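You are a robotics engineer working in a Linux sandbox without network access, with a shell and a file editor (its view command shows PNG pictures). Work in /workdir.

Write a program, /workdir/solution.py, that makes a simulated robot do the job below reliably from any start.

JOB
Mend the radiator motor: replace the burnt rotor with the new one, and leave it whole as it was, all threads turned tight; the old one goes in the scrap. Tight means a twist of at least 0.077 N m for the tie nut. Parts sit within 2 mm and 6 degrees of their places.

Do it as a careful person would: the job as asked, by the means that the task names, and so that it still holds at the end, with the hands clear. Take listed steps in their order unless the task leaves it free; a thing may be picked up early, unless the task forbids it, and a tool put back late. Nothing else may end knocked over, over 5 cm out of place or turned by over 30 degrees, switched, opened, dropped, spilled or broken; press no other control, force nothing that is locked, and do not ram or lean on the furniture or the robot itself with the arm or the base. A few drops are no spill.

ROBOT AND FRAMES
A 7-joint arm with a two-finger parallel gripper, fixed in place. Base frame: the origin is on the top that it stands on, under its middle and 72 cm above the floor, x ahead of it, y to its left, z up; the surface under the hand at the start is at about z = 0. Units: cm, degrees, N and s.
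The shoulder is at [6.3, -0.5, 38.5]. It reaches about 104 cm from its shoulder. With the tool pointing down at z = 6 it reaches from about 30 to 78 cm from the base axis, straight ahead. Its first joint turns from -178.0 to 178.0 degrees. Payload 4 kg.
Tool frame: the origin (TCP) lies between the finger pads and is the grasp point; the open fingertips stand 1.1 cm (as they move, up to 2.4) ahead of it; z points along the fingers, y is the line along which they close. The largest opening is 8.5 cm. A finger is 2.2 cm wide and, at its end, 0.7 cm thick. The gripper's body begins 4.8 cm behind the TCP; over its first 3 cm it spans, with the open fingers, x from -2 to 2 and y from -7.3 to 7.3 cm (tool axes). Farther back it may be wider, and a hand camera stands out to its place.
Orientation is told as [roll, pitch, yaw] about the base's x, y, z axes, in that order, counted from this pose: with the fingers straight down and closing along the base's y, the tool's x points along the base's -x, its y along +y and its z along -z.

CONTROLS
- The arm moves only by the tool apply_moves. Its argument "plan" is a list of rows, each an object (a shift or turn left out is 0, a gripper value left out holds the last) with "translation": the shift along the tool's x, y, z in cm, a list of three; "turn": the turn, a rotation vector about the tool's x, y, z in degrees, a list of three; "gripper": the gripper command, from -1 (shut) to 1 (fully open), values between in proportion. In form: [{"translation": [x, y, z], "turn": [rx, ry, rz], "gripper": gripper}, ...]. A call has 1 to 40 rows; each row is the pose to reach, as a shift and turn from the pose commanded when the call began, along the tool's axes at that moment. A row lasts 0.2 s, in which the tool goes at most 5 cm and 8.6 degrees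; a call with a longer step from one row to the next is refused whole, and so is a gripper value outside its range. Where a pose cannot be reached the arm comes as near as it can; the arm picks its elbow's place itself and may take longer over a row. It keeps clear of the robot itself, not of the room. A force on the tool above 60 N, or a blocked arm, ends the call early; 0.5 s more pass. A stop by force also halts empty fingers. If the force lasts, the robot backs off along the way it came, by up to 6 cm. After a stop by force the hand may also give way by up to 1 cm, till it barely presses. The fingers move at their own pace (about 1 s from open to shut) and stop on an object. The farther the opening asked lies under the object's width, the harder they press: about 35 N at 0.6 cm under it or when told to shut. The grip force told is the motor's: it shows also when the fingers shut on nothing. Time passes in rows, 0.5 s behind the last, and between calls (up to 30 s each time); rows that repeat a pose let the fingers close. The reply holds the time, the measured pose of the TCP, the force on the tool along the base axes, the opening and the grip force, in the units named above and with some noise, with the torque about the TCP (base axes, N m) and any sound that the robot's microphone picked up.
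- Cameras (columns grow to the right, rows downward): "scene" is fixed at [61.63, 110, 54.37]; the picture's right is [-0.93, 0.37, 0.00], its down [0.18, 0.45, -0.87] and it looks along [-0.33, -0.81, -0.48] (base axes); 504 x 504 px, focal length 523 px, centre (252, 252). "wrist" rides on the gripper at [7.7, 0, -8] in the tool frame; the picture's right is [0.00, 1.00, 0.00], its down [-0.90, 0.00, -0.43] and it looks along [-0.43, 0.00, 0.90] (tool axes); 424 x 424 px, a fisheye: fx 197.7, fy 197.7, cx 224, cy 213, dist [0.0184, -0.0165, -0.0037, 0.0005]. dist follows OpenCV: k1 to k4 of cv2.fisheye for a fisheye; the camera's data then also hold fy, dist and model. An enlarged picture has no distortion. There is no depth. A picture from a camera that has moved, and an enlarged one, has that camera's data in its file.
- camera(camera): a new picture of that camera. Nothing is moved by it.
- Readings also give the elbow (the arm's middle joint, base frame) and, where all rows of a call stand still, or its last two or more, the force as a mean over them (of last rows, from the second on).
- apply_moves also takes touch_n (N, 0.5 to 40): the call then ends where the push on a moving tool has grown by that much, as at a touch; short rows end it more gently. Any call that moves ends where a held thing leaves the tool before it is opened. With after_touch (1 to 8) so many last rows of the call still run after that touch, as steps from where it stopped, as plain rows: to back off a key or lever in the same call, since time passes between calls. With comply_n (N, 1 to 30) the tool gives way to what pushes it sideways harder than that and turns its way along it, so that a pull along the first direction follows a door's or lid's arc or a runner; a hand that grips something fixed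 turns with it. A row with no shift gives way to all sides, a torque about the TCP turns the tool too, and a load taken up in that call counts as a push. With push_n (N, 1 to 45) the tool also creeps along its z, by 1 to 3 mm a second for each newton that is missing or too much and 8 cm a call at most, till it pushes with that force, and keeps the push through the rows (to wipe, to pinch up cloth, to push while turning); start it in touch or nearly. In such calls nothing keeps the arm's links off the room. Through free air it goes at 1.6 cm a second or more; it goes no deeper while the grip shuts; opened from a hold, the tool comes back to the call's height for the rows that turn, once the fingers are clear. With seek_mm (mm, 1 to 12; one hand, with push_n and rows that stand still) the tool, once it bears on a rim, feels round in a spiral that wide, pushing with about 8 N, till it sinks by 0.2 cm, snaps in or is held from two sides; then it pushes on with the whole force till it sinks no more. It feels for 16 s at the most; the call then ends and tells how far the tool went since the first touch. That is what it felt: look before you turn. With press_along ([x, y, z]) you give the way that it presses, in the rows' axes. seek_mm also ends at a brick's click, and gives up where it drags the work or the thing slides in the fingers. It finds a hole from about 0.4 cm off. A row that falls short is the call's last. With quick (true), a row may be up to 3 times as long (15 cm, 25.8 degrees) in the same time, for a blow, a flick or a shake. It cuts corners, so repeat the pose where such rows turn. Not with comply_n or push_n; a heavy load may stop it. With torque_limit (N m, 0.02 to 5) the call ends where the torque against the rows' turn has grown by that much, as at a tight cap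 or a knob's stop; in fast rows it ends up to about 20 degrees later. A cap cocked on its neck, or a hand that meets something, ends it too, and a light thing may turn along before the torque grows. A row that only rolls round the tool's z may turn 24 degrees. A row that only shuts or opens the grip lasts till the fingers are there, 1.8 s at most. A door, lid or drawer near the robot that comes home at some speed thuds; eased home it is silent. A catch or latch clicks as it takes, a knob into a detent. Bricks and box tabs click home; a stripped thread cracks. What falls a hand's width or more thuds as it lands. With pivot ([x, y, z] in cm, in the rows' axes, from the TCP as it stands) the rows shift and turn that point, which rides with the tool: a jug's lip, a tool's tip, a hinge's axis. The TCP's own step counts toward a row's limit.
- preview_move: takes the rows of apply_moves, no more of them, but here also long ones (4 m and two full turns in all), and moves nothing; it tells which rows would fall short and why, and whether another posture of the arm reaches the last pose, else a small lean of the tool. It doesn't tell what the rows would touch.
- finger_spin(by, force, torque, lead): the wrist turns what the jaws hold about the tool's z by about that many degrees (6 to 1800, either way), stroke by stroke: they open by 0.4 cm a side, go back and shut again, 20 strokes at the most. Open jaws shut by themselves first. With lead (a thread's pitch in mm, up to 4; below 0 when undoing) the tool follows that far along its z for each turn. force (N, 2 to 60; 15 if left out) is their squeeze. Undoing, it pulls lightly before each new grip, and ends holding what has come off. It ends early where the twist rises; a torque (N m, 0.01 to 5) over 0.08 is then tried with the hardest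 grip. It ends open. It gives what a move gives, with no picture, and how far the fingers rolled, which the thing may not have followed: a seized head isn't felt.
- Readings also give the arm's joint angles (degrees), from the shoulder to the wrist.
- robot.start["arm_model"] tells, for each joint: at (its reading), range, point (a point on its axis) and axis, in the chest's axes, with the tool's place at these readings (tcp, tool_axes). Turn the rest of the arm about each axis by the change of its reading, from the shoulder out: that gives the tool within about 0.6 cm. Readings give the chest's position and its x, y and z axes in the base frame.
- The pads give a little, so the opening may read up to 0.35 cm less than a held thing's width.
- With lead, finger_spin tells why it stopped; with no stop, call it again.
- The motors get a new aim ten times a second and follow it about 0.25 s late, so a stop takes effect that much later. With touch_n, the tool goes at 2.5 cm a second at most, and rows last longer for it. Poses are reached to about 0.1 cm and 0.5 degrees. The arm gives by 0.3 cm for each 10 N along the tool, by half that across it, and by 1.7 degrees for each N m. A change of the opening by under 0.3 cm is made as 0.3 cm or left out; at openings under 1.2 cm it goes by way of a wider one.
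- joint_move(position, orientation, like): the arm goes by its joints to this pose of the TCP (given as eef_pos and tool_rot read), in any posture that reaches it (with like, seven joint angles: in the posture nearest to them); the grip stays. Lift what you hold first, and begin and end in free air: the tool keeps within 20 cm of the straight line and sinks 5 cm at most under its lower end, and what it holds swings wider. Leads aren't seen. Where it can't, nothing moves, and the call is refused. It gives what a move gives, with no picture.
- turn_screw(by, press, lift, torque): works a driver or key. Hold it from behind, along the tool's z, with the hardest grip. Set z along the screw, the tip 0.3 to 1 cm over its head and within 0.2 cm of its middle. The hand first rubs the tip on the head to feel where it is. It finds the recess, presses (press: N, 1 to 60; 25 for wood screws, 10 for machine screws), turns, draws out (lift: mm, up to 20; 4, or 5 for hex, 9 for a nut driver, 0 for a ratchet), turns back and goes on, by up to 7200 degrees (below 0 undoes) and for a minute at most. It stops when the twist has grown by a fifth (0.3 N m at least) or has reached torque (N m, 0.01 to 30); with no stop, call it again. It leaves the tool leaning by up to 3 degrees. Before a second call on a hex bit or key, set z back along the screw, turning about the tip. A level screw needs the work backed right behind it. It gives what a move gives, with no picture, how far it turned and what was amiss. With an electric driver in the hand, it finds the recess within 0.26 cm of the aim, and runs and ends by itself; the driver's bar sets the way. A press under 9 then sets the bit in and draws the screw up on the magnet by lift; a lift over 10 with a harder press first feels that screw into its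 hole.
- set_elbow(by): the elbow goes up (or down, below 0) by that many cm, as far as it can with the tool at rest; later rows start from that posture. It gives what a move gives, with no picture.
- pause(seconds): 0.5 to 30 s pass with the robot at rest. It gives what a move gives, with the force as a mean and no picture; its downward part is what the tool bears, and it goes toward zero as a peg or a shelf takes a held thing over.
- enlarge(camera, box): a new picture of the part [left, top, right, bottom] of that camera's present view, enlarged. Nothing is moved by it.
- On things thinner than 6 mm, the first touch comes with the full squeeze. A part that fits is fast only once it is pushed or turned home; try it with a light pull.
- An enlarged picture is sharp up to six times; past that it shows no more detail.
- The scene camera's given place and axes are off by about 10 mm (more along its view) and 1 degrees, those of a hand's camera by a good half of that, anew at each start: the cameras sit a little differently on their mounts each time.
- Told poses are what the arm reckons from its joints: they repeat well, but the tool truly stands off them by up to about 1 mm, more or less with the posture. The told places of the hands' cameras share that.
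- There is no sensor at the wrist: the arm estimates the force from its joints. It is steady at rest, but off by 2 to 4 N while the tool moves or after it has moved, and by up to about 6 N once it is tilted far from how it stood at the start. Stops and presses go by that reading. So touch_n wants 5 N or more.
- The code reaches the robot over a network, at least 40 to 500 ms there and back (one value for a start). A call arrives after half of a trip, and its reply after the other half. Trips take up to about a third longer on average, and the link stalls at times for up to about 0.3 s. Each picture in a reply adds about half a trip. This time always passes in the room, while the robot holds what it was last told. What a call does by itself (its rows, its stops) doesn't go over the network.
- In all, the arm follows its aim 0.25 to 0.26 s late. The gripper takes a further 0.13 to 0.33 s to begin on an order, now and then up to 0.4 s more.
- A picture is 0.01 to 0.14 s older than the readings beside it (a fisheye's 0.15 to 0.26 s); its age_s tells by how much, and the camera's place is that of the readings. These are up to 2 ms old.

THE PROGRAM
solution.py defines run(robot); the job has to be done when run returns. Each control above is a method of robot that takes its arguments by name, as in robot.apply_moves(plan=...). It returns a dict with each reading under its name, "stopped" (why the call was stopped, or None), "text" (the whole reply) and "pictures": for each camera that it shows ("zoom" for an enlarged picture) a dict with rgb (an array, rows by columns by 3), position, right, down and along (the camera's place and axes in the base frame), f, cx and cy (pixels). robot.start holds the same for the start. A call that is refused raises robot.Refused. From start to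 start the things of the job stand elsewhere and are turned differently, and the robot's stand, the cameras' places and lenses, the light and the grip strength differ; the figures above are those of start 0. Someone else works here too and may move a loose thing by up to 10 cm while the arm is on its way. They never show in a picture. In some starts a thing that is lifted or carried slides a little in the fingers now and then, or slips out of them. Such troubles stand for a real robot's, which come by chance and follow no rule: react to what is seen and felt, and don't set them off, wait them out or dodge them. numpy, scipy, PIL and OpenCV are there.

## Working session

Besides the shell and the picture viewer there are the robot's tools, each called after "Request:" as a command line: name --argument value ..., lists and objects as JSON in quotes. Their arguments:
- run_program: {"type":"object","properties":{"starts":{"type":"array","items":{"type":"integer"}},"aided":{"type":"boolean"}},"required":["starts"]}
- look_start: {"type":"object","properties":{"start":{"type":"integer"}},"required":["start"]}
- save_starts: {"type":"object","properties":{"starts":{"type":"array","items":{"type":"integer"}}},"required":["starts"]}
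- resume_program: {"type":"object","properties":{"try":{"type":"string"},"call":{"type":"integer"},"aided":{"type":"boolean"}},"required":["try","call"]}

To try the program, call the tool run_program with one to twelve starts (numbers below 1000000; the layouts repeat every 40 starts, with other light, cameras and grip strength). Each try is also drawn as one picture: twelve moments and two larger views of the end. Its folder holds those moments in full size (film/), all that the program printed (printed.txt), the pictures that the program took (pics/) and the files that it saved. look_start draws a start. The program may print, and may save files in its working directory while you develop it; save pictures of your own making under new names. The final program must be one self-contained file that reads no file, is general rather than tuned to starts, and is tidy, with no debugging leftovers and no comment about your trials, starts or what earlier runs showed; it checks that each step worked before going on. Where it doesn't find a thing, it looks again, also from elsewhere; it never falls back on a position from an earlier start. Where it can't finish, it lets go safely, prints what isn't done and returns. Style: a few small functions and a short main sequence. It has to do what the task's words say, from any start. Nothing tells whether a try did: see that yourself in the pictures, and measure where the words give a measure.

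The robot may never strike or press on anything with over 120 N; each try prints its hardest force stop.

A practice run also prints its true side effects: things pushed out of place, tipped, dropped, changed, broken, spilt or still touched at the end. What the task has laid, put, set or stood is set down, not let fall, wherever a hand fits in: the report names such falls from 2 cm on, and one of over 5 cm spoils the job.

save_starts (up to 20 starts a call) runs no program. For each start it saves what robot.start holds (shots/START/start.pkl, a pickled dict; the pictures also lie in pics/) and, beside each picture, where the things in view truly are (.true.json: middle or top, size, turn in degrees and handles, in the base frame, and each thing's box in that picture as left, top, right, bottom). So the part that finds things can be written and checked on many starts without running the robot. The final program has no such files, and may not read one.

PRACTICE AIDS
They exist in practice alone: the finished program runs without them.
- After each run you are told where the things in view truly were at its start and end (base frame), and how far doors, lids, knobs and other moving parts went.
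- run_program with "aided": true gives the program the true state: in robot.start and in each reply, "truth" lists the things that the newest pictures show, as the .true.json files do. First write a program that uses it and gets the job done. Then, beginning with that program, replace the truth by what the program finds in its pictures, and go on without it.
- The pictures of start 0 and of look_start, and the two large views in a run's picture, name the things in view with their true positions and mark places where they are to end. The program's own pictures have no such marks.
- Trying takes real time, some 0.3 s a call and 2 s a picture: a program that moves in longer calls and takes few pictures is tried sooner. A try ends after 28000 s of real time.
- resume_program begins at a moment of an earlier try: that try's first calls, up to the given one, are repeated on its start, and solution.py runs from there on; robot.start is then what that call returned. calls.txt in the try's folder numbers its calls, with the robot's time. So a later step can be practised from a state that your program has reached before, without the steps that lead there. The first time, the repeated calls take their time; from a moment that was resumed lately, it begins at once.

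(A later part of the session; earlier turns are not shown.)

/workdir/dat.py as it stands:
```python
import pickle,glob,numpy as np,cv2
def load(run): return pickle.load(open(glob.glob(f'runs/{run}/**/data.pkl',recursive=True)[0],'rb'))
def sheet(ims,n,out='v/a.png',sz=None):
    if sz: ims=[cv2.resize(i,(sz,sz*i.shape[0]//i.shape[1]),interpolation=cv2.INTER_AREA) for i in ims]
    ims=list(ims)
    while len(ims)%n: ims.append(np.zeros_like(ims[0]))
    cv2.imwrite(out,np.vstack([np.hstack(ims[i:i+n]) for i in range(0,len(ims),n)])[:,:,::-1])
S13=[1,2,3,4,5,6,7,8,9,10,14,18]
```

```bash
cd /workdir && cat src/e_bench.py src/f_find.py
```

```text
# ---------------------------------------------------------------- the bench

SURVEY_HEIGHT = 38.0
TALL, MIDDLING, OFF_BENCH = 30.0, 11.5, 6.0     # the heights taken for big and small unknown things, and all round


class Survey:
    """The bench round the motor as a grid: where it is bare, and how high things stand elsewhere."""
    CELLS, CELL = 130, 0.4

    def __init__(self, view, motor):
        self.view, self.motor = view, motor
        self.points = motor @ grid(self.CELLS, self.CELL)
        self.tints = view.tints(motor, self.CELLS, self.CELL)
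        self.bare = ndimage.binary_opening(tinted(self.tints, (0, 0), 0.11), iterations=2)
        if self.bare.mean() < 0.02:
            raise Trouble("the bench does not show")
        hull = cv2.convexHull(cv2.findNonZero(self.bare.astype(np.uint8)))
        bench = cv2.fillConvexPoly(np.zeros(self.bare.shape, np.uint8), hull, 1) > 0
        self.heights = np.where(bench, np.where(ndimage.binary_opening(bench & ~self.bare), TALL, 0.0), OFF_BENCH)
        self.heights[ndimage.binary_dilation(tinted(self.tints, RED, 0.45), iterations=2)] = TRAY_RIM + 0.5
        self.heights[self.shadow(motor.place, 7.3, STUD_TOP) | self.shadow(motor.place, 11.8, 0)] = BASE_PLATE[2]
        for x, radius, height in ((0, 4.6, 12.3), (0, 1.0, 13.8), (5.2, 2.8, 4.5), (4.5, 1.8, 12.3), (STUD_X, 0.4, STUD_TOP)):
            for side in (x, -x):
                self.reserve(motor @ [side, 0, 0], radius, height)
        self.motor_heights = np.where(self.heights > TALL - 1, 0, self.heights) * (apart(self.points, motor.place) < 8.5)

    def shadow(self, place, radius, height):
        """The cells that something of this size hides."""
        eye = self.view.camera.place
        rays = [self.points + (eye - self.points) * z / eye[2] for z in np.linspace(0, height, 6)]
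        return (np.min([apart(ray, place) for ray in rays], axis=0) < radius) & ~self.bare

    def know(self, place, radius, height):
        """Tells that what shows at a place is a thing of this size."""
        shadow = self.shadow(place, radius, height)
        self.heights[shadow] = np.maximum(self.motor_heights[shadow], height + 0.3)

    def size_up(self):
        """Takes unknown things that cover little of the bench to be of middling height."""
        labels, _ = ndimage.label(self.heights == TALL)
        self.heights[(np.bincount(labels.ravel())[labels] * self.CELL ** 2 < 220) & (labels > 0)] = MIDDLING

    def reserve(self, place, radius, height):
        taken = apart(self.points, place) < radius
        self.bare[taken] = False
        self.heights[taken] = np.maximum(self.heights[taken], height)

    def read(self, table, points):
        index = np.rint((self.motor.inverse() @ points)[..., :2] / self.CELL).astype(int)
        index = np.clip(index, -self.CELLS, self.CELLS) + self.CELLS
        return table[index[..., 0], index[..., 1]]

    def depths(self, heights, points):
        """How deep the points lie in things of these heights, or in a margin round them."""
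        return np.maximum(self.read(ndimage.maximum_filter(heights, 5), points) - points[..., 2], 0)

    def by_ease(self, poses, opening, yaw):
        """The poses of the hand that the arm reaches, the roomiest and nearest to this yaw first."""
        points, costs = np.vstack([hand_points(opening) + way for way in ([0, 0, 0], [0, 0, 2], [2.5, 0, 4.3])]), {}
        for pose in poses:
            strains = np.maximum(strain(pose), strain(pose.at_height(max(pose.z, 20) + 6)))
            filled = pose @ points
            blocked = (self.read(self.heights, filled) == TALL) & (filled[:, 2] < 20)
            if strains.max() < 0.97 and strains[6] < 0.9 and blocked.sum() < 30 and filled[:, 2].min() > 0.1:
                crowding = 0.05 * self.depths(self.heights, filled).sum() + 3 * self.depths(self.motor_heights, filled).max()
                costs[pose] = crowding + (strains ** 4).sum() + 0.1 * pose.tilt + 0.006 * abs(wrap(pose.yaw - yaw))
        return sorted(costs, key=costs.get)

    def free_spots(self, part, stance, held, start):
        """Poses of the hand that set a part down with room round it, the nearest to the pose `start` first.

        `stance` is the pose of the hand over a spot at the origin, `held` that of the part in the hand.
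        """
        spots = self.points[::3, ::3].reshape(-1, 3)
        spots = spots[(apart(spots, self.motor.place) < 40) & (np.abs(apart(spots, SHOULDER) - 49.5) < 16.5)]
        room = ndimage.distance_transform_edt(self.bare) * self.CELL
        hand = stance @ hand_points(part.width + 2)
        footprint = np.vstack([stance @ held @ part.outline[::3, :3], hand[hand[:, 2] < 1.5]])
        worths = {}
        for turn in range(-150, 180, 30):
            facing = spin(start.yaw + turn)
            margin = self.read(room, spots[:, None] + facing @ footprint).min(1)
            crowding = self.depths(self.heights, spots[:, None] + facing @ hand[hand[:, 2] < 18]).sum(1)
            worth = np.minimum(margin, 2.5) - 0.12 * apart(spots, start.place) - 0.008 * abs(turn) - 0.2 * crowding
            for index in np.argsort(-np.where(margin > 0.8, worth, -np.inf))[:40]:
                pose = (facing @ stance).shifted(spots[index])
                if margin[index] > 0.8 and strain(pose).max() < 0.9:
                    worths[pose] = worth[index]
                    break
        if not worths:
            raise Trouble(f"there is no room on the bench for the {part.name}")
        return sorted(worths, key=worths.get, reverse=True)


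def blue_places(view):
    """Where a picture shows something blue standing on the bench, as the motor's vice is."""
    plane = Pose(SHOULDER * [1, 1, 0] + UP)
    tints = view.tints(plane, 80, 1.0)
    blue = ndimage.gaussian_filter(tinted(tints, BLUE, 0.2).astype(float), 4)
    green = ndimage.uniform_filter(tinted(tints, (0, 0), 0.12).astype(float), 40)
    points = plane @ grid(80, 1.0)
    scores = blue * green * (np.abs(apart(points, SHOULDER) - 50) < 22)
    return [points[index] for index in peaks(scores, 15, 0.02)]


def blobs(view, centre, reach, part):
    """Patches of the part's tint and size on the level of a point, within `reach` of it: (clearness, place)."""
    cell = 0.3 if part.radius > 2 else 0.12
    cells, width = int(reach / cell), 0.55 * part.radius / cell
    marked = tinted(view.tints(Pose(centre), cells, cell), part.tint, 0.2).astype(float)
    scores = ndimage.gaussian_filter(marked, width) - ndimage.gaussian_filter(marked, 2 * width)
    return [(scores[index], centre + grid(cells, cell)[index]) for index in peaks(scores, int(4 * width), 0.07)]


# ---------------------------------------------------------------- finding the motor and its parts

FOUND = 0.35    # the least score of an outline that is really there


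class Job:
    def __init__(self, robot):
        self.robot, self.hand, self.parts = robot, Hand(robot), motor_parts()
        self.motor = self.survey = None

    def seat(self, part):
        return self.motor @ Pose(part.seat)

    def over_motor(self, x, y, z, turn=0.0):
        """A pose of the hand in the motor's frame; with no turn the fingers close along the studs."""
        return self.motor @ Pose([x, y, z], 90.0 + turn)

    def in_motor(self, part, pose=None):
        pose = pose or part.pose
        return pose is not None and pose.tilt < 20 and apart(pose.place, self.seat(part).place) < 1.0

    def floor(self, place):
        """The height of what a thing at this place stands on, beside the motor."""
        return BASE_PLATE[2] if (np.abs(self.motor.inverse() @ place)[:2] < BASE_PLATE[:2]).all() else 0.0


def motor_guesses(job):
    """Places where the motor may be: from the first pictures, then from a sweep round the robot."""
    for camera in ("wrist", "scene"):
        yield from blue_places(View(job.robot.start["pictures"][camera]))[:1]
    ahead = bearing(job.hand.first_pose.place - SHOULDER)
    for turn in (0, -40, 40):
        job.hand.fly(Pose(SHOULDER + 42 * heading(ahead + turn), ahead + turn + 180).at_height(45))
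        yield from blue_places(job.hand.look())[:2]


def find_motor(job):
    """Finds the motor by its cover, and counts its x axis the way that suits the wrist."""
    hand = job.hand
    for guess in motor_guesses(job):
        yaw = hand.aim.yaw if strain(Pose(guess, hand.aim.yaw))[6] < 0.9 else 180
        hand.fly(Pose(guess, yaw).at_height(SURVEY_HEIGHT))
        near = Pose(guess).at_height(9.6)
        cover, score = match(hand.zoom(near @ (UP * 2.7), 17), COVER, near, 10, 90)
        if score > FOUND:
            choices = [(cover @ spin(turn)).at_height(0) for turn in (0, 180)]
            job.motor = min(choices, key=lambda motor: strain(motor @ Pose(UP * 20, 90))[6])
            return calibrate(job)
    raise Trouble("the motor was not found")


def calibrate(job):
    """Looks at the tie nuts from several sides, to learn how the camera sits and where the motor is."""
    hand, sights = job.hand, []
    way = -np.sign(posture(job.over_motor(0, 0, 22))[6])

    def misfit(values):
        motor, gaps = job.motor @ Pose([*values[6:8], 0], values[8]), []
        for picture, x, pixel in sights:
            view, top = View(picture, values[:6]), motor @ [x, 0, STUD_TOP]
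            gaps += list((view.pixels(top) - pixel) * view.pixel_size(top))
        return np.r_[gaps, 0.02 * values[:6], 0.01 * values[6:]]

    for x, y, z, turn in ((0, 0, 22, 0), (0, 0, 22, 80), (0, 0, 22, 160), (0, 7, 21, 0), (-5, -1, 29, 0), (5, 3, 25, 0)):
        hand.fly(job.over_motor(x, y, z, way * turn))
        for stud in STUDS:
            near = job.motor @ Pose([stud, 0, TIGHT_NUT])
            view = hand.zoom(near @ UP, 3.0)
            pose, score = match(view, NUT_TOP, near, 2.0, 30)
            if score > FOUND:
                sights.append((view.picture, stud, view.pixels(refine(view, NUT_TOP, pose, (1, 0, 10))[0] @ UP)))
        fit = least_squares(misfit, np.r_[hand.mount, 0, 0, 0], loss="soft_l1", f_scale=0.04)
        hand.mount, job.motor = fit.x[:6], job.motor @ Pose([*fit.x[6:8], 0], fit.x[8])
    if np.count_nonzero(np.abs(fit.fun[:-9]) < 0.06) < 19:
        raise Trouble("the views of the tie nuts do not agree")
    for part in job.parts[:-1]:
        part.pose = job.seat(part).at_height(TIGHT_NUT if part.outline is NUT else part.seat[2])


def take_survey(job, x=0.0, y=0.0):
    """Looks over the bench from above the motor."""
    job.hand.fly(job.over_motor(x, y, SURVEY_HEIGHT))
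    survey = job.survey = Survey(job.hand.look(), job.motor)
    for part in sorted(job.parts, key=lambda part: part.height):
        if part.pose and not part.held and not job.in_motor(part):
            survey.know(part.pose @ part.middle, part.radius + 1.0, part.height)
    survey.size_up()


def recognise(job, part, guess, doubt):
    """Looks for the part close to a guess, in each way that it may lie: (its pose, how well it fits, up to 1)."""
    seated = job.in_motor(part, guess)
    outline = SHAFT if seated and part.outline is ROTOR else part.outline
    view = job.hand.zoom(guess @ outline[:, :3].mean(0), size_of(outline) + doubt)
    fits = []
    for tilt in (0,) if seated else part.tilts:
        near = Pose(guess @ part.middle, guess.yaw) @ lean(tilt) @ Pose(-part.middle)
        pose, score = match(view, outline, near, doubt, 90 if tilt % 180 else part.period / 2)
        pose, share = refine(view, outline, pose, (0.3, 4 * (part.period == 180), 10 * bool(part.period or tilt)))
        fits.append((pose, (score + share) / 2))
    pose, fit = max(fits, key=lambda fit: fit[1])
    inside = pose @ (part.middle + 0.88 * (view.facing(outline, pose)[:, :3] - part.middle))
    right_tint = part.outline is ROTOR or tinted(view.tints_at(inside), part.tint, 0.2).mean() > 0.3
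    another = any(other.outline is part.outline and other is not part and other.pose and not other.held
                  and np.linalg.norm(other.pose.place - pose.place) < 1.0 for other in job.parts)
    return pose, fit if right_tint and not another else 0.0


def search(job, part):
    """Poses in which a part that has gone astray may be: from enlarged pictures of the bench, taken from several places."""
    tiles = [job.motor @ [x, y, 0] for x, y in product((-40, -20, 0, 20, 40), (-10, 10, 28))]
    for x, y in ((0, 0), (12, -9), (-12, -9), (0, 10)):
        if strain(job.over_motor(x, y, SURVEY_HEIGHT)).max() > 0.97:
            continue
        take_survey(job, x, y)
        top = job.motor @ (UP * part.seat[2])
        patches = [patch for centre, reach in [(top, 7)] + [(tile, 12) for tile in tiles]
                   for patch in blobs(job.hand.zoom(centre + part.middle, reach), centre + part.middle, reach, part)]
        guesses = [Pose(place - part.middle, part.pose.yaw if part.pose else 0.0)
                   for _, place in sorted(patches, key=lambda patch: -patch[0])[:12] if apart(place, SHOULDER) < 80]
        fits = [recognise(job, part, guess.at_height(max(guess.z, job.floor(guess.place))), 0.4 + 0.5 * part.radius)
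                for guess in guesses]
        yield from (pose for pose, fit in sorted(fits, key=lambda fit: -fit[1]) if fit > 0.4)


def grips(job, part, pose, yaw):
    """The poses of the hand in which it can take a part at this pose, the easiest first."""
    if job.in_motor(part, pose):
        turn = wrap(pose.yaw - job.motor.yaw, part.period) if part.period else 0.0
        return [Pose(pose @ (UP * part.grip), job.motor.yaw + 90 + turn)]
    if part.small:
        poses = small_grips(part, pose)
    else:
        leans = (0, 10, 18) if part.outline is ROTOR else (0,)
        poses = [pose @ Pose(UP * (part.grip - 1.5), 90 + turn) @ lean(angle) @ Pose(UP * (1.5 + 0.02 * angle))
                 for turn in range(0, 360, int(part.period) or 20) for angle in leans]
    if 45 < pose.tilt < 135:
        yaw = bearing(-pose.axes[:, 2])
    return job.survey.by_ease(poses, part.width + 1.6, yaw)


def small_grips(part, pose):
    """Grips from above, or leaning to get past something. An upset part is taken near the fingers' edge, to be tipped."""
    on_side = 45 < pose.tilt < 135
    floor = (pose @ part.middle)[2] - (part.width if on_side else part.height) / 2
    first = bearing(pose.axes[:, 2]) if on_side else pose.yaw + 90
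    for turn, angle in product(range(0, 360, 180 if on_side else int(part.period) or 20), (0, -15, -28)):
        offset = 0.02 * angle if angle else 0.6 * (pose.tilt > 45)
        grip = Pose(pose @ part.middle, first + turn) @ lean(angle) @ Pose([-offset, 0, 2.4])
        yield grip.shifted(UP * (floor + 0.28 - (grip @ [-1.1, 0, -2.4])[2]))


def standoff(part):
    """How far back from its grip the fingertips are clear of a part."""
    return part.height - part.grip + 3.3


def hover(job, part, guess):
    """Goes to where the camera has a close view of a part, and measures it; tells whether it is there."""
    if not job.in_motor(part, guess):
        job.survey.know(guess @ part.middle, part.radius + 1.0, part.height)
    for grip in grips(job, part, guess, job.motor.yaw + 90)[:1]:
        job.hand.rise()
        job.hand.grip(max(part.width + 1.6, min(2 * part.radius, FULLY_OPEN)))
        job.hand.fly(grip @ Pose([2.5, 0, standoff(part) + 2.7]))
        pose, fit = recognise(job, part, guess, 2.5 if part.outline is ROTOR and guess.z < 1 else 1.2)
        if fit > (0.5 if part.small and pose.tilt > 45 else 0.56):
            part.pose = pose
            return True
    return False


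def locate(job, part):
    """Finds the part: where it was last, on its seat if it may have fallen there, or anywhere else."""
    guesses = [part.pose] if part.pose else []
    if part.pose and part.pose.z < 1 and apart(part.pose.place, job.seat(part).place) < 4:
        guesses = [job.seat(part)]
    if not any(hover(job, part, guess) for guess in chain(guesses, search(job, part))):
        raise Trouble(f"the {part.name} was not found")


def measure_in_hand(job, part):
    """Sees how the part sits in the fingers, where it may have slid down."""
    hand, fits = job.hand, []
    near = hand.pose @ part.held
    view = hand.zoom(near @ part.outline[:, :3].mean(0), part.radius + 1.0)
    for slide in (0.0, 0.4, 0.8):
        pose = match(view, part.outline, near.shifted(-UP * slide), 0.9, 4 if part.period else 0)[0]
        for _ in range(2):
            pose, share = refine(view, part.outline, pose, (0.3, 2.5, 5 * bool(part.period)))
        fits.append((share - 0.1 * slide, pose))
    share, pose = max(fits, key=lambda fit: fit[0])
    if share > 0.4:
        part.held = hand.pose.inverse() @ pose


def find_tray(job):
    survey = job.survey
    red = ndimage.gaussian_filter(tinted(survey.tints, RED, 0.45) * 1.0, 12)
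    for index in peaks(red, 15, 0.25):
        near = Pose(survey.points[index], job.motor.yaw)
        tray, score = match(job.hand.zoom(near @ (UP * 3), 15), TRAY, near, 4, 90)
        if score > FOUND:
            return tray
    raise Trouble("the scrap tray was not found")
```

```bash
cd /workdir && cat src/g_job.py dev.py rec.py
```

```text
# ---------------------------------------------------------------- handling

TIGHT = 0.14    # N m
TIP_OVER = 66   # the lean of the hand that tips a small part onto its next face


def straddle(job, part):
    """Finds the part and brings the open fingers round it."""
    hand = job.hand
    locate(job, part)
    for grip in grips(job, part, part.pose, hand.aim.yaw)[:1]:
        above = grip @ Pose(UP * standoff(part))
        if abs(wrap(grip.yaw - hand.aim.yaw)) > 35 or abs(grip.tilt - hand.aim.tilt) > 5:
            hand.fly(above)
        hand.grip(part.width + 1.6)
        hand.approach(above)
        return hand.approach(grip)
    raise Trouble(f"the hand can't get at the {part.name}")


def unscrew(job, nut):
    """Turns a nut off its stud, and ends holding it."""
    for _ in range(7):
        straddle(job, nut)
        if "still held" in job.hand.twist(-1800):
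            nut.pose = job.hand.pose @ Pose(-UP * nut.grip, -90)
            return
        nut.pose = nut.pose.at_height(job.hand.pose.z - nut.grip)
    raise Trouble(f"the {nut.name} does not come off")


def pick(job, part):
    """Takes hold of a part and lifts it free."""
    hand = job.hand
    if hand.part is part:
        return
    if part.outline is NUT and job.in_motor(part):
        unscrew(job, part)
    else:
        straddle(job, part)
        hand.grip(0)
    if abs(hand.opening - part.width) > 0.35:
        raise Trouble(f"the fingers did not close on the {part.name}")
    if part.period != 180 and part.pose.tilt < 45:
        part.pose = part.pose @ spin(wrap((part.pose.inverse() @ hand.pose).yaw - 90))
    hand.part, part.held = part, hand.pose.inverse() @ part.pose
    lift = max(part.entry + 0.6 - part.pose.z, 0.5) if job.in_motor(part) else 3.5 if part.outline is ROTOR else 0.5
    if hand.move(hand.aim.shifted(UP * lift), step=0.5, touch=25):
        raise Trouble(f"the {part.name} is stuck")


def let_go(job, part):
    hand = job.hand
    hand.release()
    hand.grip(part.width + 1.6)
    hand.move(hand.aim @ Pose(UP * standoff(part)), step=0.8)


def stance_for(part, held, tipped):
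    """The pose of the hand that sets a held part down at the origin, as it was found or tipped over."""
    stance = lean(TIP_OVER) if tipped else Pose([0, 0, 0], held.axes.T)
    stance = spin(-stance.yaw) @ stance
    lowest = (stance @ held @ [[x, y, z] for x, y, _ in part.outline[:, :3] for z in (0, part.height)])[:, 2].min()
    return stance.shifted(-(stance @ held @ part.middle) * [1, 1, 0] - UP * lowest)


def set_aside(job, part):
    """Sets the held part down on the bench. One that was upset is tipped on toward standing."""
    hand, survey = job.hand, job.survey
    for other in job.parts[:5]:
        if job.in_motor(other) and other.radius > part.radius + 1:
            grip = Pose(UP * other.grip)
            spot = survey.free_spots(other, grip, grip.inverse() @ spin(-90), job.over_motor(0, 0, 0))[0]
            survey.reserve(spot.place, other.radius - 0.5, other.height)
    upset = part.pose.tilt > 45
    if upset and hand.aim.tilt > 5:
        stance = Pose((hand.aim.place - part.pose @ part.middle) * [1, 1, 0], hand.aim.axes)
        stance = (spin(-stance.yaw) @ stance).at_height(2.6)
    else:
        stance = stance_for(part, part.held, upset)
    spots = survey.free_spots(part, stance, part.held, hand.aim)
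    above = hand.carry([spot.shifted(UP * 2.5) for spot in spots])
    if hand.lower(above.z - 2.5) > 1.0:
        raise Trouble(f"something is under the {part.name}")
    let_go(job, part)
    part.pose = Pose(part.pose @ part.middle, part.pose.yaw).at_height(0)
    locate(job, part)


def park(job, part):
    """Takes a part off the motor, or from where it has fallen, and stands it on the bench."""
    for _ in range(6):
        if not part.held:
            take_survey(job)
        pick(job, part)
        set_aside(job, part)
        if part.pose.tilt < 45:
            return
    raise Trouble(f"the {part.name} does not stand upright")


def tray_is_filled(job, tray):
    return tinted(job.survey.read(job.survey.tints, tray @ grid(12, 0.5)), RED, 0.45).mean() < 0.85


def lay_down(hand, rotor):
    """With the rotor's foot on the tray's floor, draws its head over till it lies; it turns in the fingers."""
    length, way = -rotor.held.z, heading(bearing(hand.aim.axes[:, 2]))
    slope = np.arccos(min((hand.pose.z - TRAY_FLOOR - 0.3) / length, 1))
    arc = [length * (way * np.sin(angle) + UP * np.cos(angle)) for angle in np.linspace(slope, np.radians(50), 3)]
    for start, end in zip(arc, arc[1:]):
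        hand.move(hand.aim.shifted(end - start), step=0.4, touch=15)


def scrap(job, rotor):
    """Lays the rotor into the tray."""
    hand = job.hand
    take_survey(job)
    tray = find_tray(job)
    if rotor.held or job.in_motor(rotor) or not tray_is_filled(job, tray):
        pick(job, rotor)
        poses = [tray @ spin(turn) @ Pose([-5.2 * side, 0, -1.5]) @ lean(30 * side) @ Pose(UP * rotor.grip)
                 for turn in range(0, 360, 15) for side in (1, -1)]
        lows = job.survey.by_ease(poses, rotor.width + 1.6, hand.aim.yaw)
        above = hand.carry([pose.shifted(UP * 7) for pose in lows])
        hand.move(above.shifted(-UP * 6), step=0.3, touch=7)
        if hand.pose.z > TRAY_FLOOR + rotor.grip + 1.0:
            raise Trouble("the rotor met something over the tray")
        lay_down(hand, rotor)
        let_go(job, rotor)
        take_survey(job)
        if not tray_is_filled(job, find_tray(job)):
            raise Trouble("the rotor is not in the tray")


def insert(job, part):
    """Takes up a part and lowers it onto its seat in the motor."""
    hand = job.hand
    if not part.held:
        take_survey(job)
    pick(job, part)
    while part.small and part.held.tilt > 8:
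        park(job, part)
        pick(job, part)
    for _ in range(3):
        hand.carry([(job.seat(part).at_height(OVER_STUDS) @ part.held.inverse())])
        measure_in_hand(job, part)
        goal = job.seat(part) @ part.held.inverse()
        hand.move(goal.at_height(hand.aim.z), step=1.5)
        hand.move(goal.shifted(UP * (part.entry + 0.5 - part.seat[2])), step=1.5)
        if hand.lower(goal.z) > 0.2:
            hand.feel_for_hole()
        if hand.pose.z < goal.z + 0.2 or hand.lower(goal.z) < 0.2:
            return
    raise Trouble(f"the {part.name} does not go home")


def sits_home(job, part, z):
    """Looks whether a part is in its place in the motor, with its foot at the height z."""
    seat = job.seat(part).at_height(z)
    return (hover(job, part, seat) and apart(part.pose.place, seat.place) < 0.25 and abs(part.pose.z - z) < 0.3
            and part.pose.tilt < 3)


def fit(job, part):
    """Puts a part into its place in the motor."""
    insert(job, part)
    let_go(job, part)
    if not sits_home(job, part, part.seat[2]):
        raise Trouble(f"the {part.name} does not sit in its place")


def screw_on(job, nut):
    """Puts a nut on its stud and turns it down till it is tight, and stays so at a second try."""
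    hand = job.hand
    if nut.held or not job.in_motor(nut) or nut.pose.z < 1:
        insert(job, nut)
        hand.release()
    else:
        straddle(job, nut)
    stops = 0
    for _ in range(9):
        stops += "twist" in hand.twist(180 if stops else 1800, torque=TIGHT)
        nut.pose = nut.pose.at_height(hand.pose.z - nut.grip)
        if stops == 2:
            break
        straddle(job, nut)
    else:
        raise Trouble(f"the {nut.name} does not get tight")
    if not sits_home(job, nut, TIGHT_NUT):
        park(job, nut)
        raise Trouble(f"the {nut.name} got tight before it was down")


# ---------------------------------------------------------------- the job

def attempt(job, step, *arguments):
    """Does a step, and starts it anew after trouble; tells whether it got done."""
    for _ in range(5):
        try:
            step(job, *arguments)
            return True
        except (Trouble, job.robot.Refused) as trouble:
            print(f"{step.__name__}: {trouble}")
            if not job.hand.part:
                job.hand.grip(job.hand.opening + 1.5)
    return False


def clear_away(job):
    """Sets down what is still held, and takes the hand out of the way."""
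    hand = job.hand
    if hand.part and hand.part.outline is not ROTOR:
        attempt(job, lambda job: hand.part and set_aside(job, hand.part))
    if hand.part:
        hand.move(hand.aim.at_height(2.5), step=0.5, touch=8)
        let_go(job, hand.part)
    hand.rise()


def run(robot):
    job = Job(robot)
    first_nut, second_nut, cover, spacer, plate, burnt_rotor, new_rotor = job.parts
    steps = [(find_motor,), (park, first_nut), (park, second_nut), (park, cover), (park, spacer), (park, plate),
             (scrap, burnt_rotor), (fit, new_rotor), (fit, plate), (fit, spacer), (fit, cover),
             (screw_on, first_nut), (screw_on, second_nut)]
    while steps and attempt(job, *steps[0]):
        steps.pop(0)
    attempt(job, clear_away)
    undone = [" ".join([step.__name__, *(part.name for part in parts)]) for step, *parts in steps]
    print("Not done: " + ", ".join(undone) if undone else "The motor is mended.")


# ================= development harness (not part of the final program) =================
import pickle as _pickle, time as _time, builtins as _b, traceback as _tb, sys as _sys
_LOG=open('log.txt','w'); _REC=[]; _J={}
def log(*a): _b.print(*a,file=_LOG,flush=True)
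def print(*a): log('PRINT',*a); _b.print(f"[{_J['r'].t:.0f}s #{_J['r'].n}]",*a)
def _f(x,n=2): return '['+' '.join(f'{v:.{n}f}' for v in np.ravel(x))+']'
def _who():
    f=_sys._getframe(2); out=[]
    while f and len(out)<3:
        n=f.f_code.co_name
        if not n.startswith(('_','<')) and n not in('attempt','run','wrapped'): out.append(n)
        f=f.f_back
    return '<'.join(out)
def _rel(p):
    j=_J.get('job'); 
    if j is None or j.motor is None: return f'{_f(p.place)} y{p.yaw:.1f} t{p.tilt:.1f}'
    q=j.motor.inverse()@p; return f'm{_f(q.place)} y{q.yaw:.1f} t{q.tilt:.1f}'
class _Robot:
    def __init__(s,r): s.r=r; s.start=r.start; s.Refused=r.Refused; s.n=0; s.t=0; s.truth=r.start.get('truth'); s.last=r.start
    def __getattr__(s,name):
        def _call(**kw):
            try: r=getattr(s.r,name)(**kw)
            except s.Refused as e: log('REFUSED',name,e,{k:v for k,v in kw.items() if k!='plan'}); raise
            s.n+=1
            if 'truth' in r: s.truth=r['truth']
            if 'eef_pos' in r:
                s.t=r['time']; s.last=r
            if name in('camera','enlarge'):
                pic=list(r['pictures'].values())[0]
                _REC.append(dict(n=s.n,who=_who(),pic={**pic,'rgb':cv2.imencode('.png',pic['rgb'])[1]},p=s.last['eef_pos'],rot=s.last['tool_rot'],w=s.last['grip_width'],truth=s.truth,mount=_J['job'].hand.mount.copy() if 'job' in _J else None,fits=[]))
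            elif name=='preview_move':
                if 'would fall short' in r: log('PREVIEW',r['text'][:150])
            else:
                p=Pose(r['eef_pos'],Rotation.from_euler('xyz',r['tool_rot'],degrees=True).as_matrix())
                extra=[l for l in r['text'].split('\n') if not l.startswith(('joints allow','stopped')) and l.split(':')[0] not in('time','eef_pos','tool_rot','wrist_force','ft_torque','grip_width','gripper_force','joint angles','elbow','chest position','chest axes','mean force','stopped','joints allow')]
                m=_J['job'].motor if 'job' in _J else None; ey=abs((m.inverse()@r['elbow'])[1]) if m else 0; el=f' ELBOW{ey:.0f}' if ey>33 else ''
                st=(r['stopped'] or '').replace("the force on the tool changed by as much as was asked; the commanded pose now lies on the row's line, as far along as the tool got",'TOUCH')
                log(f"#{s.n} {s.t:.0f}s {name[:6]} {_who()} {_rel(p)} F{_f(r['wrist_force'],0)} w{r['grip_width']} q{_f(np.array(r['joint angles'])[[2,6]],0)}{el}",st,*[e[:160] for e in extra if not e.startswith(('hardest','stops so far'))])
                if 'leant' in r['text']: print('LEANT',_who(),[l for l in extra if 'leant' in l])
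            return r
        return _call
def _truth(name):
    T=_J['r'].truth or []
    return [t for t in T if t['name']==name and 'centre' in t]
_NAMES={id(NUT):'tie nut',id(NUT_TOP):'tie nut',id(COVER):'end cover',id(SPACER):'white spacer',id(PLATE):'brush plate',id(ROTOR):'rotor',id(SHAFT):'rotor',id(TRAY):'scrap tray'}
def _cmp(outline,pose):
    n=_NAMES.get(id(outline),'?'); T=_truth(n) if n!='rotor' else _truth('new rotor')+_truth('burnt rotor')
    if not T or _J['job'].motor is None: return n
    h=T[0]['size'][2]/2; c=pose@(UP*h); t=min(T,key=lambda t:np.linalg.norm(c-t['centre']))
    return f"{n} err{_f((c-t['centre'])@_J['job'].motor.axes)} dyaw{wrap(pose.yaw-t['yaw'],60 if n=='tie nut' else 180):.1f} ttilt{t.get('tilt')}"
_match,_refine=match,refine
def match(view,outline,near,*a,**k):
    p,s=_match(view,outline,near,*a,**k); _REC[-1]['fits'].append(('match',_NAMES.get(id(outline)),near.place,near.axes,p.place,p.axes,s,a))
    if 'recognise' not in _who() and 'measure' not in _who(): log(f'   match #{_J["r"].n} {_who()} {_NAMES.get(id(outline))} score {s:.2f} {_rel(p)}')
    return p,s
def refine(view,outline,pose,slack,*a,**k):
    p,s=_refine(view,outline,pose,slack,*a,**k); _REC[-1]['fits'].append(('refine',_NAMES.get(id(outline)),pose.place,pose.axes,p.place,p.axes,s,slack))
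    if 'recognise' not in _who() and 'measure' not in _who(): log(f'   refine share {s:.2f} {_rel(p)} {_cmp(outline,p)}')
    return p,s
_mih=measure_in_hand
def measure_in_hand(job,part,*a,**k):
    h=part.held; r=_mih(job,part,*a,**k); g=part.held
    if g: log(f'   HELD {part.name} {_f(g.place)} moved {_f(g.place-h.place)} turned {_f(Rotation.from_matrix(g.axes@h.axes.T).as_rotvec(degrees=True),1)} share {max(f[6] for f in _REC[-1]["fits"] if f[0]=="refine"):.2f} {_cmp(part.outline,job.hand.pose@g)}')
    return r
_recognise=recognise
def recognise(job,part,guess,doubt):
    r=_recognise(job,part,guess,doubt); log(f'   RECOG {part.name} fit {r[1]:.2f} {_rel(r[0])} {_cmp(part.outline,r[0])}'); return r
_Job=Job
def Job(robot):
    _J['job']=_Job(robot); return _J['job']
_attempt=attempt
def attempt(job,step,*a):
    log('=====',step.__name__,*[p.name for p in a],f'real {_time.time()-_J["t0"]:.0f}')
    r=_attempt(job,step,*a)
    if step.__name__=='find_motor': log('mount',_f(job.hand.mount),'motor',_f(job.motor.place),round(job.motor.yaw,2))
    _pickle.dump(_REC,open('data.pkl','wb'))
    if _STOP==(step.__name__,*[p.name for p in a]): raise KeyboardInterrupt
    return r
_run=run
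_STOP=None
def run(robot):
    _J['r']=_Robot(robot); _J['t0']=_time.time()
    try: _run(_J['r'])
    except KeyboardInterrupt: pass
    except Exception: log(_tb.format_exc()); _b.print(_tb.format_exc()[-600:])
    finally: _pickle.dump(_REC,open('data.pkl','wb')); log('real',_time.time()-_J['t0'])
import glob,pickle,json,time
for f in sorted(glob.glob('src/[a-z]_*.py')): exec(open(f).read())
from dat import sheet
np.set_printoptions(precision=3,suppress=True,linewidth=170)
OUT={'tie nut':NUT,'end cover':COVER,'white spacer':SPACER,'brush plate':PLATE,'rotor':ROTOR,'scrap tray':TRAY}
def recs(run):
    D=pickle.load(open(f'runs/{run}/data.pkl','rb'))
    for d in D:
        d['pic']['rgb']=cv2.imdecode(d['pic']['rgb'],1); d['run']=run
        d['hand']=Pose(d['p'],Rotation.from_euler('xyz',d['rot'],degrees=True).as_matrix())
    return D
def allrecs(pat): return [d for r in sorted(glob.glob('runs/'+pat)) for d in recs(r[5:])]
def view(d):
    v=View(d['pic'],d['mount'])
    for box in finger_boxes(d['w']): v.hide(d['hand']@list(product(*box)))
    return v
def draw(v,outline,pose,col=(255,0,255),im=None):
    if im is None:
        im=v.picture['rgb'].copy(); e=v.usable^cv2.erode(v.usable,np.ones((3,3),np.uint8)); im[e>0]=(0,255,255)
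    for u,w in np.clip(v.pixels(pose@outline[:,:3]),-999,999): cv2.circle(im,(int((u-.5)*16),int((w-.5)*16)),14,col,-1,cv2.LINE_AA,4)
    return im
def label(im,t):
    im=np.ascontiguousarray(im); cv2.putText(im,t,(3,14),0,0.5,(0,0,0),3); cv2.putText(im,t,(3,14),0,0.5,(255,255,0),1); return im
def shown(d):
    v=view(d); im=draw(v,NUT[:0],Pose([0,0,0])); t=f"{d['run'][9:]}#{d['n']} {d['who'].split('<')[1] if '<' in d['who'] else d['who']}"
    if d['fits']:
        f=d['fits'][-1]; o=OUT.get(f[1]); t+=' '+' '.join(f'{g[6]:.2f}' for g in d['fits'][-2:])
        if o is not None: im=draw(v,o,Pose(f[4],f[5]),im=im)
    return label(im,t)
def tru(d,name,near=None):
    T=[t for t in d['truth'] if t['name']==name and 'centre' in t]
    if not T: return None
    return T[0] if near is None else min(T,key=lambda t:np.linalg.norm(np.array(t['centre'])-near))
```

```bash
cd /workdir && cat src/c_view.py; for s in 1 9 18 27; do echo "== $s"; cut -c1-220 runs/024_start$s/printed.txt; done
```

```text
# ---------------------------------------------------------------- pictures

class View:
    """A picture with its camera. `mount` corrects the told place, in the camera's own axes."""

    def __init__(self, picture, mount=np.zeros(6)):
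        self.picture = picture
        self.rgb = picture["rgb"].astype(np.float32)
        told = Pose(picture["position"], np.column_stack([picture[k] for k in ("right", "down", "along")]))
        self.camera = told.nudged(mount)
        self.focal = np.array([picture["f"], picture.get("fy", picture["f"])])
        self.centre = np.array([picture["cx"], picture["cy"]])
        self.usable = np.ones(self.rgb.shape[:2], np.uint8)

    def pixels(self, points):
        local = self.camera.inverse() @ points
        side, depth = local[..., :2], local[..., 2:]
        if self.picture.get("model") != "fisheye":
            return side / np.maximum(depth, 0.1) * self.focal + self.centre
        radius = np.linalg.norm(side, axis=-1, keepdims=True) + 1e-9
        angle = np.arctan2(radius, depth)
        bent = angle * (1 + sum(k * angle ** (2 * i + 2) for i, k in enumerate(self.picture["dist"])))
        return np.where(angle < 1.12, side / radius * bent, 1e3) * self.focal + self.centre

    def pixel_size(self, point):
        return float(np.linalg.norm(point - self.camera.place) / self.focal[0])

    def hide(self, corners):
        """Leaves out what lies behind the body with these corners."""
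        cv2.fillConvexPoly(self.usable, cv2.convexHull(np.clip(self.pixels(corners), -9999, 9999).astype(np.int32)), 0)

    def sample(self, image, pixels, how=cv2.INTER_LINEAR):
        pixels = np.clip(pixels - 0.5, -9, 9999).astype(np.float32)
        return cv2.remap(image, pixels[..., 0], pixels[..., 1], how)

    def shows(self, pixels):
        return self.sample(self.usable, pixels, cv2.INTER_NEAREST) > 0

    def facing(self, outline, pose):
        """The rows of an outline that are turned toward the camera."""
        return outline[(((pose.inverse() @ self.camera.place) - outline[:, :3]) * outline[:, 6:]).sum(1) > 0]

    def shadow(self, outline, pose, plane):
        """An outline as cast from the camera on a level plane: its points, and normals that cancel an edge's angle."""
        outline, eye = self.facing(outline, pose), self.camera.place - plane.place
        rays = pose @ np.array([outline[:, :3], outline[:, :3] + 0.02 * outline[:, 3:6]]) - self.camera.place
        points, ahead = (eye - rays * eye[2] / rays[..., 2:])[..., :2]
        return points, -np.exp(-2j * np.angle((ahead - points) @ [1, 1j])).astype(np.complex64)

    def flatten(self, plane, cells, cell):
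        """The xy plane of a pose as seen square on, and where it shows; the first index runs along x."""
        pixels = self.pixels(plane @ grid(cells, cell))
        blur = np.clip(0.4 * cell / self.pixel_size(plane.place), 0.3, 6)
        return self.sample(cv2.GaussianBlur(self.rgb, (0, 0), float(blur)), pixels), self.shows(pixels)

    @cached_property
    def bench_colour(self):
        everywhere = chroma(cv2.blur(self.rgb, (5, 5))).reshape(-1, 2)
        greenish = everywhere[(everywhere[:, 0] < -0.02) & (everywhere[:, 1] < -0.02)]
        return np.median(greenish, axis=0) if len(greenish) else np.nan

    def tints_at(self, points):
        return chroma(self.sample(cv2.blur(self.rgb, (3, 3)), self.pixels(points)[None]))[0] - self.bench_colour

    def tints(self, plane, cells, cell):
        """The tints on the xy plane of a pose; not a number where it doesn't show."""
        image, shown = self.flatten(plane, cells, cell)
        return np.where(shown[..., None], chroma(cv2.GaussianBlur(image, (0, 0), 0.7)) - self.bench_colour, np.nan)


def grid(cells, cell):
    steps = np.arange(-cells, cells + 1) * cell
    return np.stack(np.meshgrid(steps, steps, [0.0], indexing="ij"), -1)[:, :, 0]


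def chroma(image):
    logs = np.log(image + 6)
    return logs[..., [0, 2]] - logs[..., [1]]


def tinted(tints, tint, margin):
    return np.linalg.norm(tints - tint, axis=-1) < margin


def peaks(scores, width, least):
    """The indices of the local maxima above `least`, the highest first."""
    found = np.argwhere((scores == ndimage.maximum_filter(scores, width)) & (scores > least))
    return sorted(map(tuple, found), key=lambda index: -scores[index])


def edge_field(image, shown):
    """Edges as complex numbers: a strength from 0 to 1, and twice the angle of the normal."""
    smooth = cv2.GaussianBlur(np.sqrt(image + 4), (0, 0), 0.8)
    along_x, along_y = np.gradient(smooth, axis=(0, 1))
    field = ((along_x + 1j * along_y) ** 2).sum(-1)
    field = field / (np.abs(field) + 0.06) * ndimage.binary_erosion(shown, iterations=2)
    return ndimage.gaussian_filter(field, 0.6).astype(np.complex64)


def match(view, outline, near, doubt, turn):
    """Slides the outline level, up to `doubt` and `turn` from the pose `near`: (best pose, score up to 1)."""
    middle = Pose(near @ view.facing(outline, near)[:, :3].mean(0))
    cell = 2 * view.pixel_size(middle.place)
    turns = np.linspace(-turn, turn, 1 + 2 * int(np.ceil(np.radians(turn) * size_of(outline) / cell / 1.5)))
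    poses = [middle @ spin(yaw) @ middle.inverse() @ near for yaw in turns]
    shadows = [view.shadow(outline, pose, middle) for pose in poses]
    span, rim = int(doubt / cell), int(max(np.abs(points).max() for points, _ in shadows) / cell) + 2
    field, best = edge_field(*view.flatten(middle, span + rim, cell)), (near, -1.0)
    for pose, (points, normals) in zip(poses, shadows):
        score = sum((field[i:i + 2 * span + 1, j:j + 2 * span + 1] * normal).real
                    for (i, j), normal in zip(np.rint(points / cell).astype(int) + rim, normals)) / len(points)
        i, j = np.unravel_index(score.argmax(), score.shape)
        if score[i, j] > best[1]:
            best = (pose.shifted([(i - span) * cell, (j - span) * cell, 0]), float(score[i, j]))
    return best


def edge_points(view, outline, pose, reach):
    """Seeks the real edge across each outline point: (model points, edge pixels, normals, weights)."""
    pixels = view.pixels(pose @ outline[:, :3])
    tangents = view.pixels(pose @ (outline[:, :3] + 0.02 * outline[:, 3:6])) - pixels
    tangents /= np.linalg.norm(tangents, axis=1, keepdims=True) + 1e-9
    normals = tangents[:, ::-1] * [1, -1]
    steps = np.arange(-reach - 2, reach + 2.01, 0.5)
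    lines = pixels[:, None] + steps[None, :, None] * normals[:, None]
    profile = np.mean([view.sample(view.rgb, lines + k * tangents[:, None]) for k in range(-2, 3)], axis=0)
    slope = np.linalg.norm(ndimage.gaussian_filter1d(profile, 1.5, axis=1, order=1), axis=2) * 2
    crest = (slope[:, 1:-1] >= slope[:, :-2]) & (slope[:, 1:-1] > slope[:, 2:])
    merit = crest * np.minimum(slope[:, 1:-1], 25) * np.exp(-0.5 * (steps[1:-1] / (0.6 * reach)) ** 2)
    rows, k = np.arange(len(pixels)), merit.argmax(1) + 1
    left, top, right = slope[rows, k - 1], slope[rows, k], slope[rows, k + 1]
    offset = steps[k] + 0.25 * (left - right) / np.minimum(left - 2 * top + right, -1e-6)
    good = (merit.max(1) > 1.0) & (top > 2.5) & view.shows(lines).all(1)
    return outline[good, :3], (pixels + offset[:, None] * normals)[good], normals[good], np.minimum(top / 8, 1)[good]


def refine(view, outline, pose, slack):
    """Fits the outline to the edges: (pose, share of the outline that lies on an edge).

    `slack` tells how far the pose may stray in height, in tilt and in yaw; 0 holds it fixed.
    """
    outline, step = view.facing(outline, pose), np.zeros(6)
    middle = Pose(pose @ outline[:, :3].mean(0))

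    def moved(free):
        return middle.nudged(free * [1, 1, slack[0], slack[1], slack[1], slack[2]]) @ middle.inverse() @ pose

    def misfit(free, points, pixels, normals, weights):
        gaps = ((view.pixels(moved(free) @ points) - pixels) * normals).sum(1)
        return np.r_[gaps * weights, free]

    for reach in (6, 4, 2.5, 2.5):
        found = edge_points(view, outline, moved(step), reach)
        fit = least_squares(misfit, step, bounds=(-3, 3), args=found, loss="cauchy", f_scale=reach / 4)
        step = fit.x
    return moved(step), float((np.abs(fit.fun[:-6]) < 1.0).sum() / len(outline))


== 1
[1301s #495] screw_on: the hand met something on its way
[1583s #722] LEANT move<follow<carry ['the forearm leant on something, up to 52 N']
[1583s #722] screw_on: the arm did not reach its goal (stopped in row 4: the arm was blocked (forearm on something outside); the commanded pose is now the measured one)
[1586s #726] LEANT move<follow<carry ['the forearm leant on something, up to 18 N']
[1588s #727] LEANT move<follow<carry ['the forearm leant on something, up to 42 N']
[1588s #727] screw_on: the arm did not reach its goal (stopped in row 2: the arm was blocked (forearm on something outside); the commanded pose is now the measured one)
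[1592s #731] LEANT move<follow<carry ['the forearm leant on something, up to 27 N']
[1593s #732] LEANT move<follow<carry ['the forearm leant on something, up to 45 N']
[1593s #732] screw_on: the arm did not reach its goal (stopped in row 2: the arm was blocked (forearm on something outside); the commanded pose is now the measured one)
[1593s #732] screw_on: there is no room on the bench for the brush plate
[1593s #732] <lambda>: there is no room on the bench for the end cover
[1593s #732] <lambda>: there is no room on the bench for the end cover
[1593s #732] <lambda>: there is no room on the bench for the end cover
[1593s #732] <lambda>: there is no room on the bench for the end cover
[1593s #732] <lambda>: there is no room on the bench for the end cover
[1596s #733] LEANT move<clear_away ['the forearm leant on something, up to 74 N']
[1596s #733] clear_away: the arm did not reach its goal (stopped in row 6: the arm was blocked (forearm on something outside); the commanded pose is now the measured one)
[1596s #733] <lambda>: there is no room on the bench for the end cover
[1596s #733] <lambda>: there is no room on the bench for the end cover
[1596s #733] <lambda>: there is no room on the bench for the end cover
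[1596s #733] <lambda>: there is no room on the bench for the end cover
[1596s #733] <lambda>: there is no room on the bench for the end cover
[1599s #734] LEANT move<clear_away ['the forearm leant on something, up to 65 N']
[1599s #734] clear_away: the arm did not reach its goal (stopped in row 6: the arm was blocked (forearm on something outside); the commanded pose is now the measured one)
[1599s #734] <lambda>: there is no room on the bench for the end cover
[1599s #734] <lambda>: there is no room on the bench for the end cover
[1599s #734] <lambda>: there is no room on the bench for the end cover
[1599s #734] <lambda>: there is no room on the bench for the end cover
[1599s #734] <lambda>: there is no room on the bench for the end cover
[1606s #735] LEANT move<clear_away ['the forearm leant on something, up to 38 N']
[1608s #736] LEANT grip<let_go<clear_away ['the forearm leant on something, up to 34 N']
[1609s #737] LEANT move<let_go<clear_away ['the forearm leant on something, up to 66 N']
[1609s #737] clear_away: the arm did not reach its goal (stopped in row 4: the arm was blocked (forearm on something outside); the commanded pose is now the measured one)
[1611s #738] LEANT grip ['the forearm leant on something, up to 10 N']
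[1614s #739] LEANT move<rise<clear_away ['the forearm leant on something, up to 8 N']
[1624s #744] Not done: screw_on first tie nut, screw_on second tie nut
== 9
[1335s #631] screw_on: the arm did not reach its goal (stopped in row 2: the held thing left the tool; the commanded pose is now the measured one)
[1474s #699] LEANT move<lower<set_aside ['the forearm leant on something, up to 5 N']
[1588s #775] screw_on: the hand met something on its way
[1761s #916] screw_on: the hand met something on its way
[1782s #927] screw_on: the hand met something on its way
[1802s #938] screw_on: the hand met something on its way
[1805s #940] Not done: screw_on first tie nut, screw_on second tie nut
== 18
[668s #212] park: the hand met something on its way
[704s #255] park: the hand met something on its way
[744s #298] park: the hand met something on its way
[786s #341] park: the hand met something on its way
[826s #384] park: the hand met something on its way
[829s #386] Not done: park spacer, park brush plate, scrap burnt rotor, fit new rotor, fit brush plate, fit spacer, fit end cover, screw_on first tie nut, screw_on second tie nut
== 27
[920s #386] fit: the fingers did not close on the spacer
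[955s #430] fit: the hand met something on its way
[996s #474] fit: the hand met something on its way
[1041s #518] fit: the hand met something on its way
[1081s #562] fit: the hand met something on its way
[1084s #564] Not done: fit spacer, fit end cover, screw_on first tie nut, screw_on second tie nut
```

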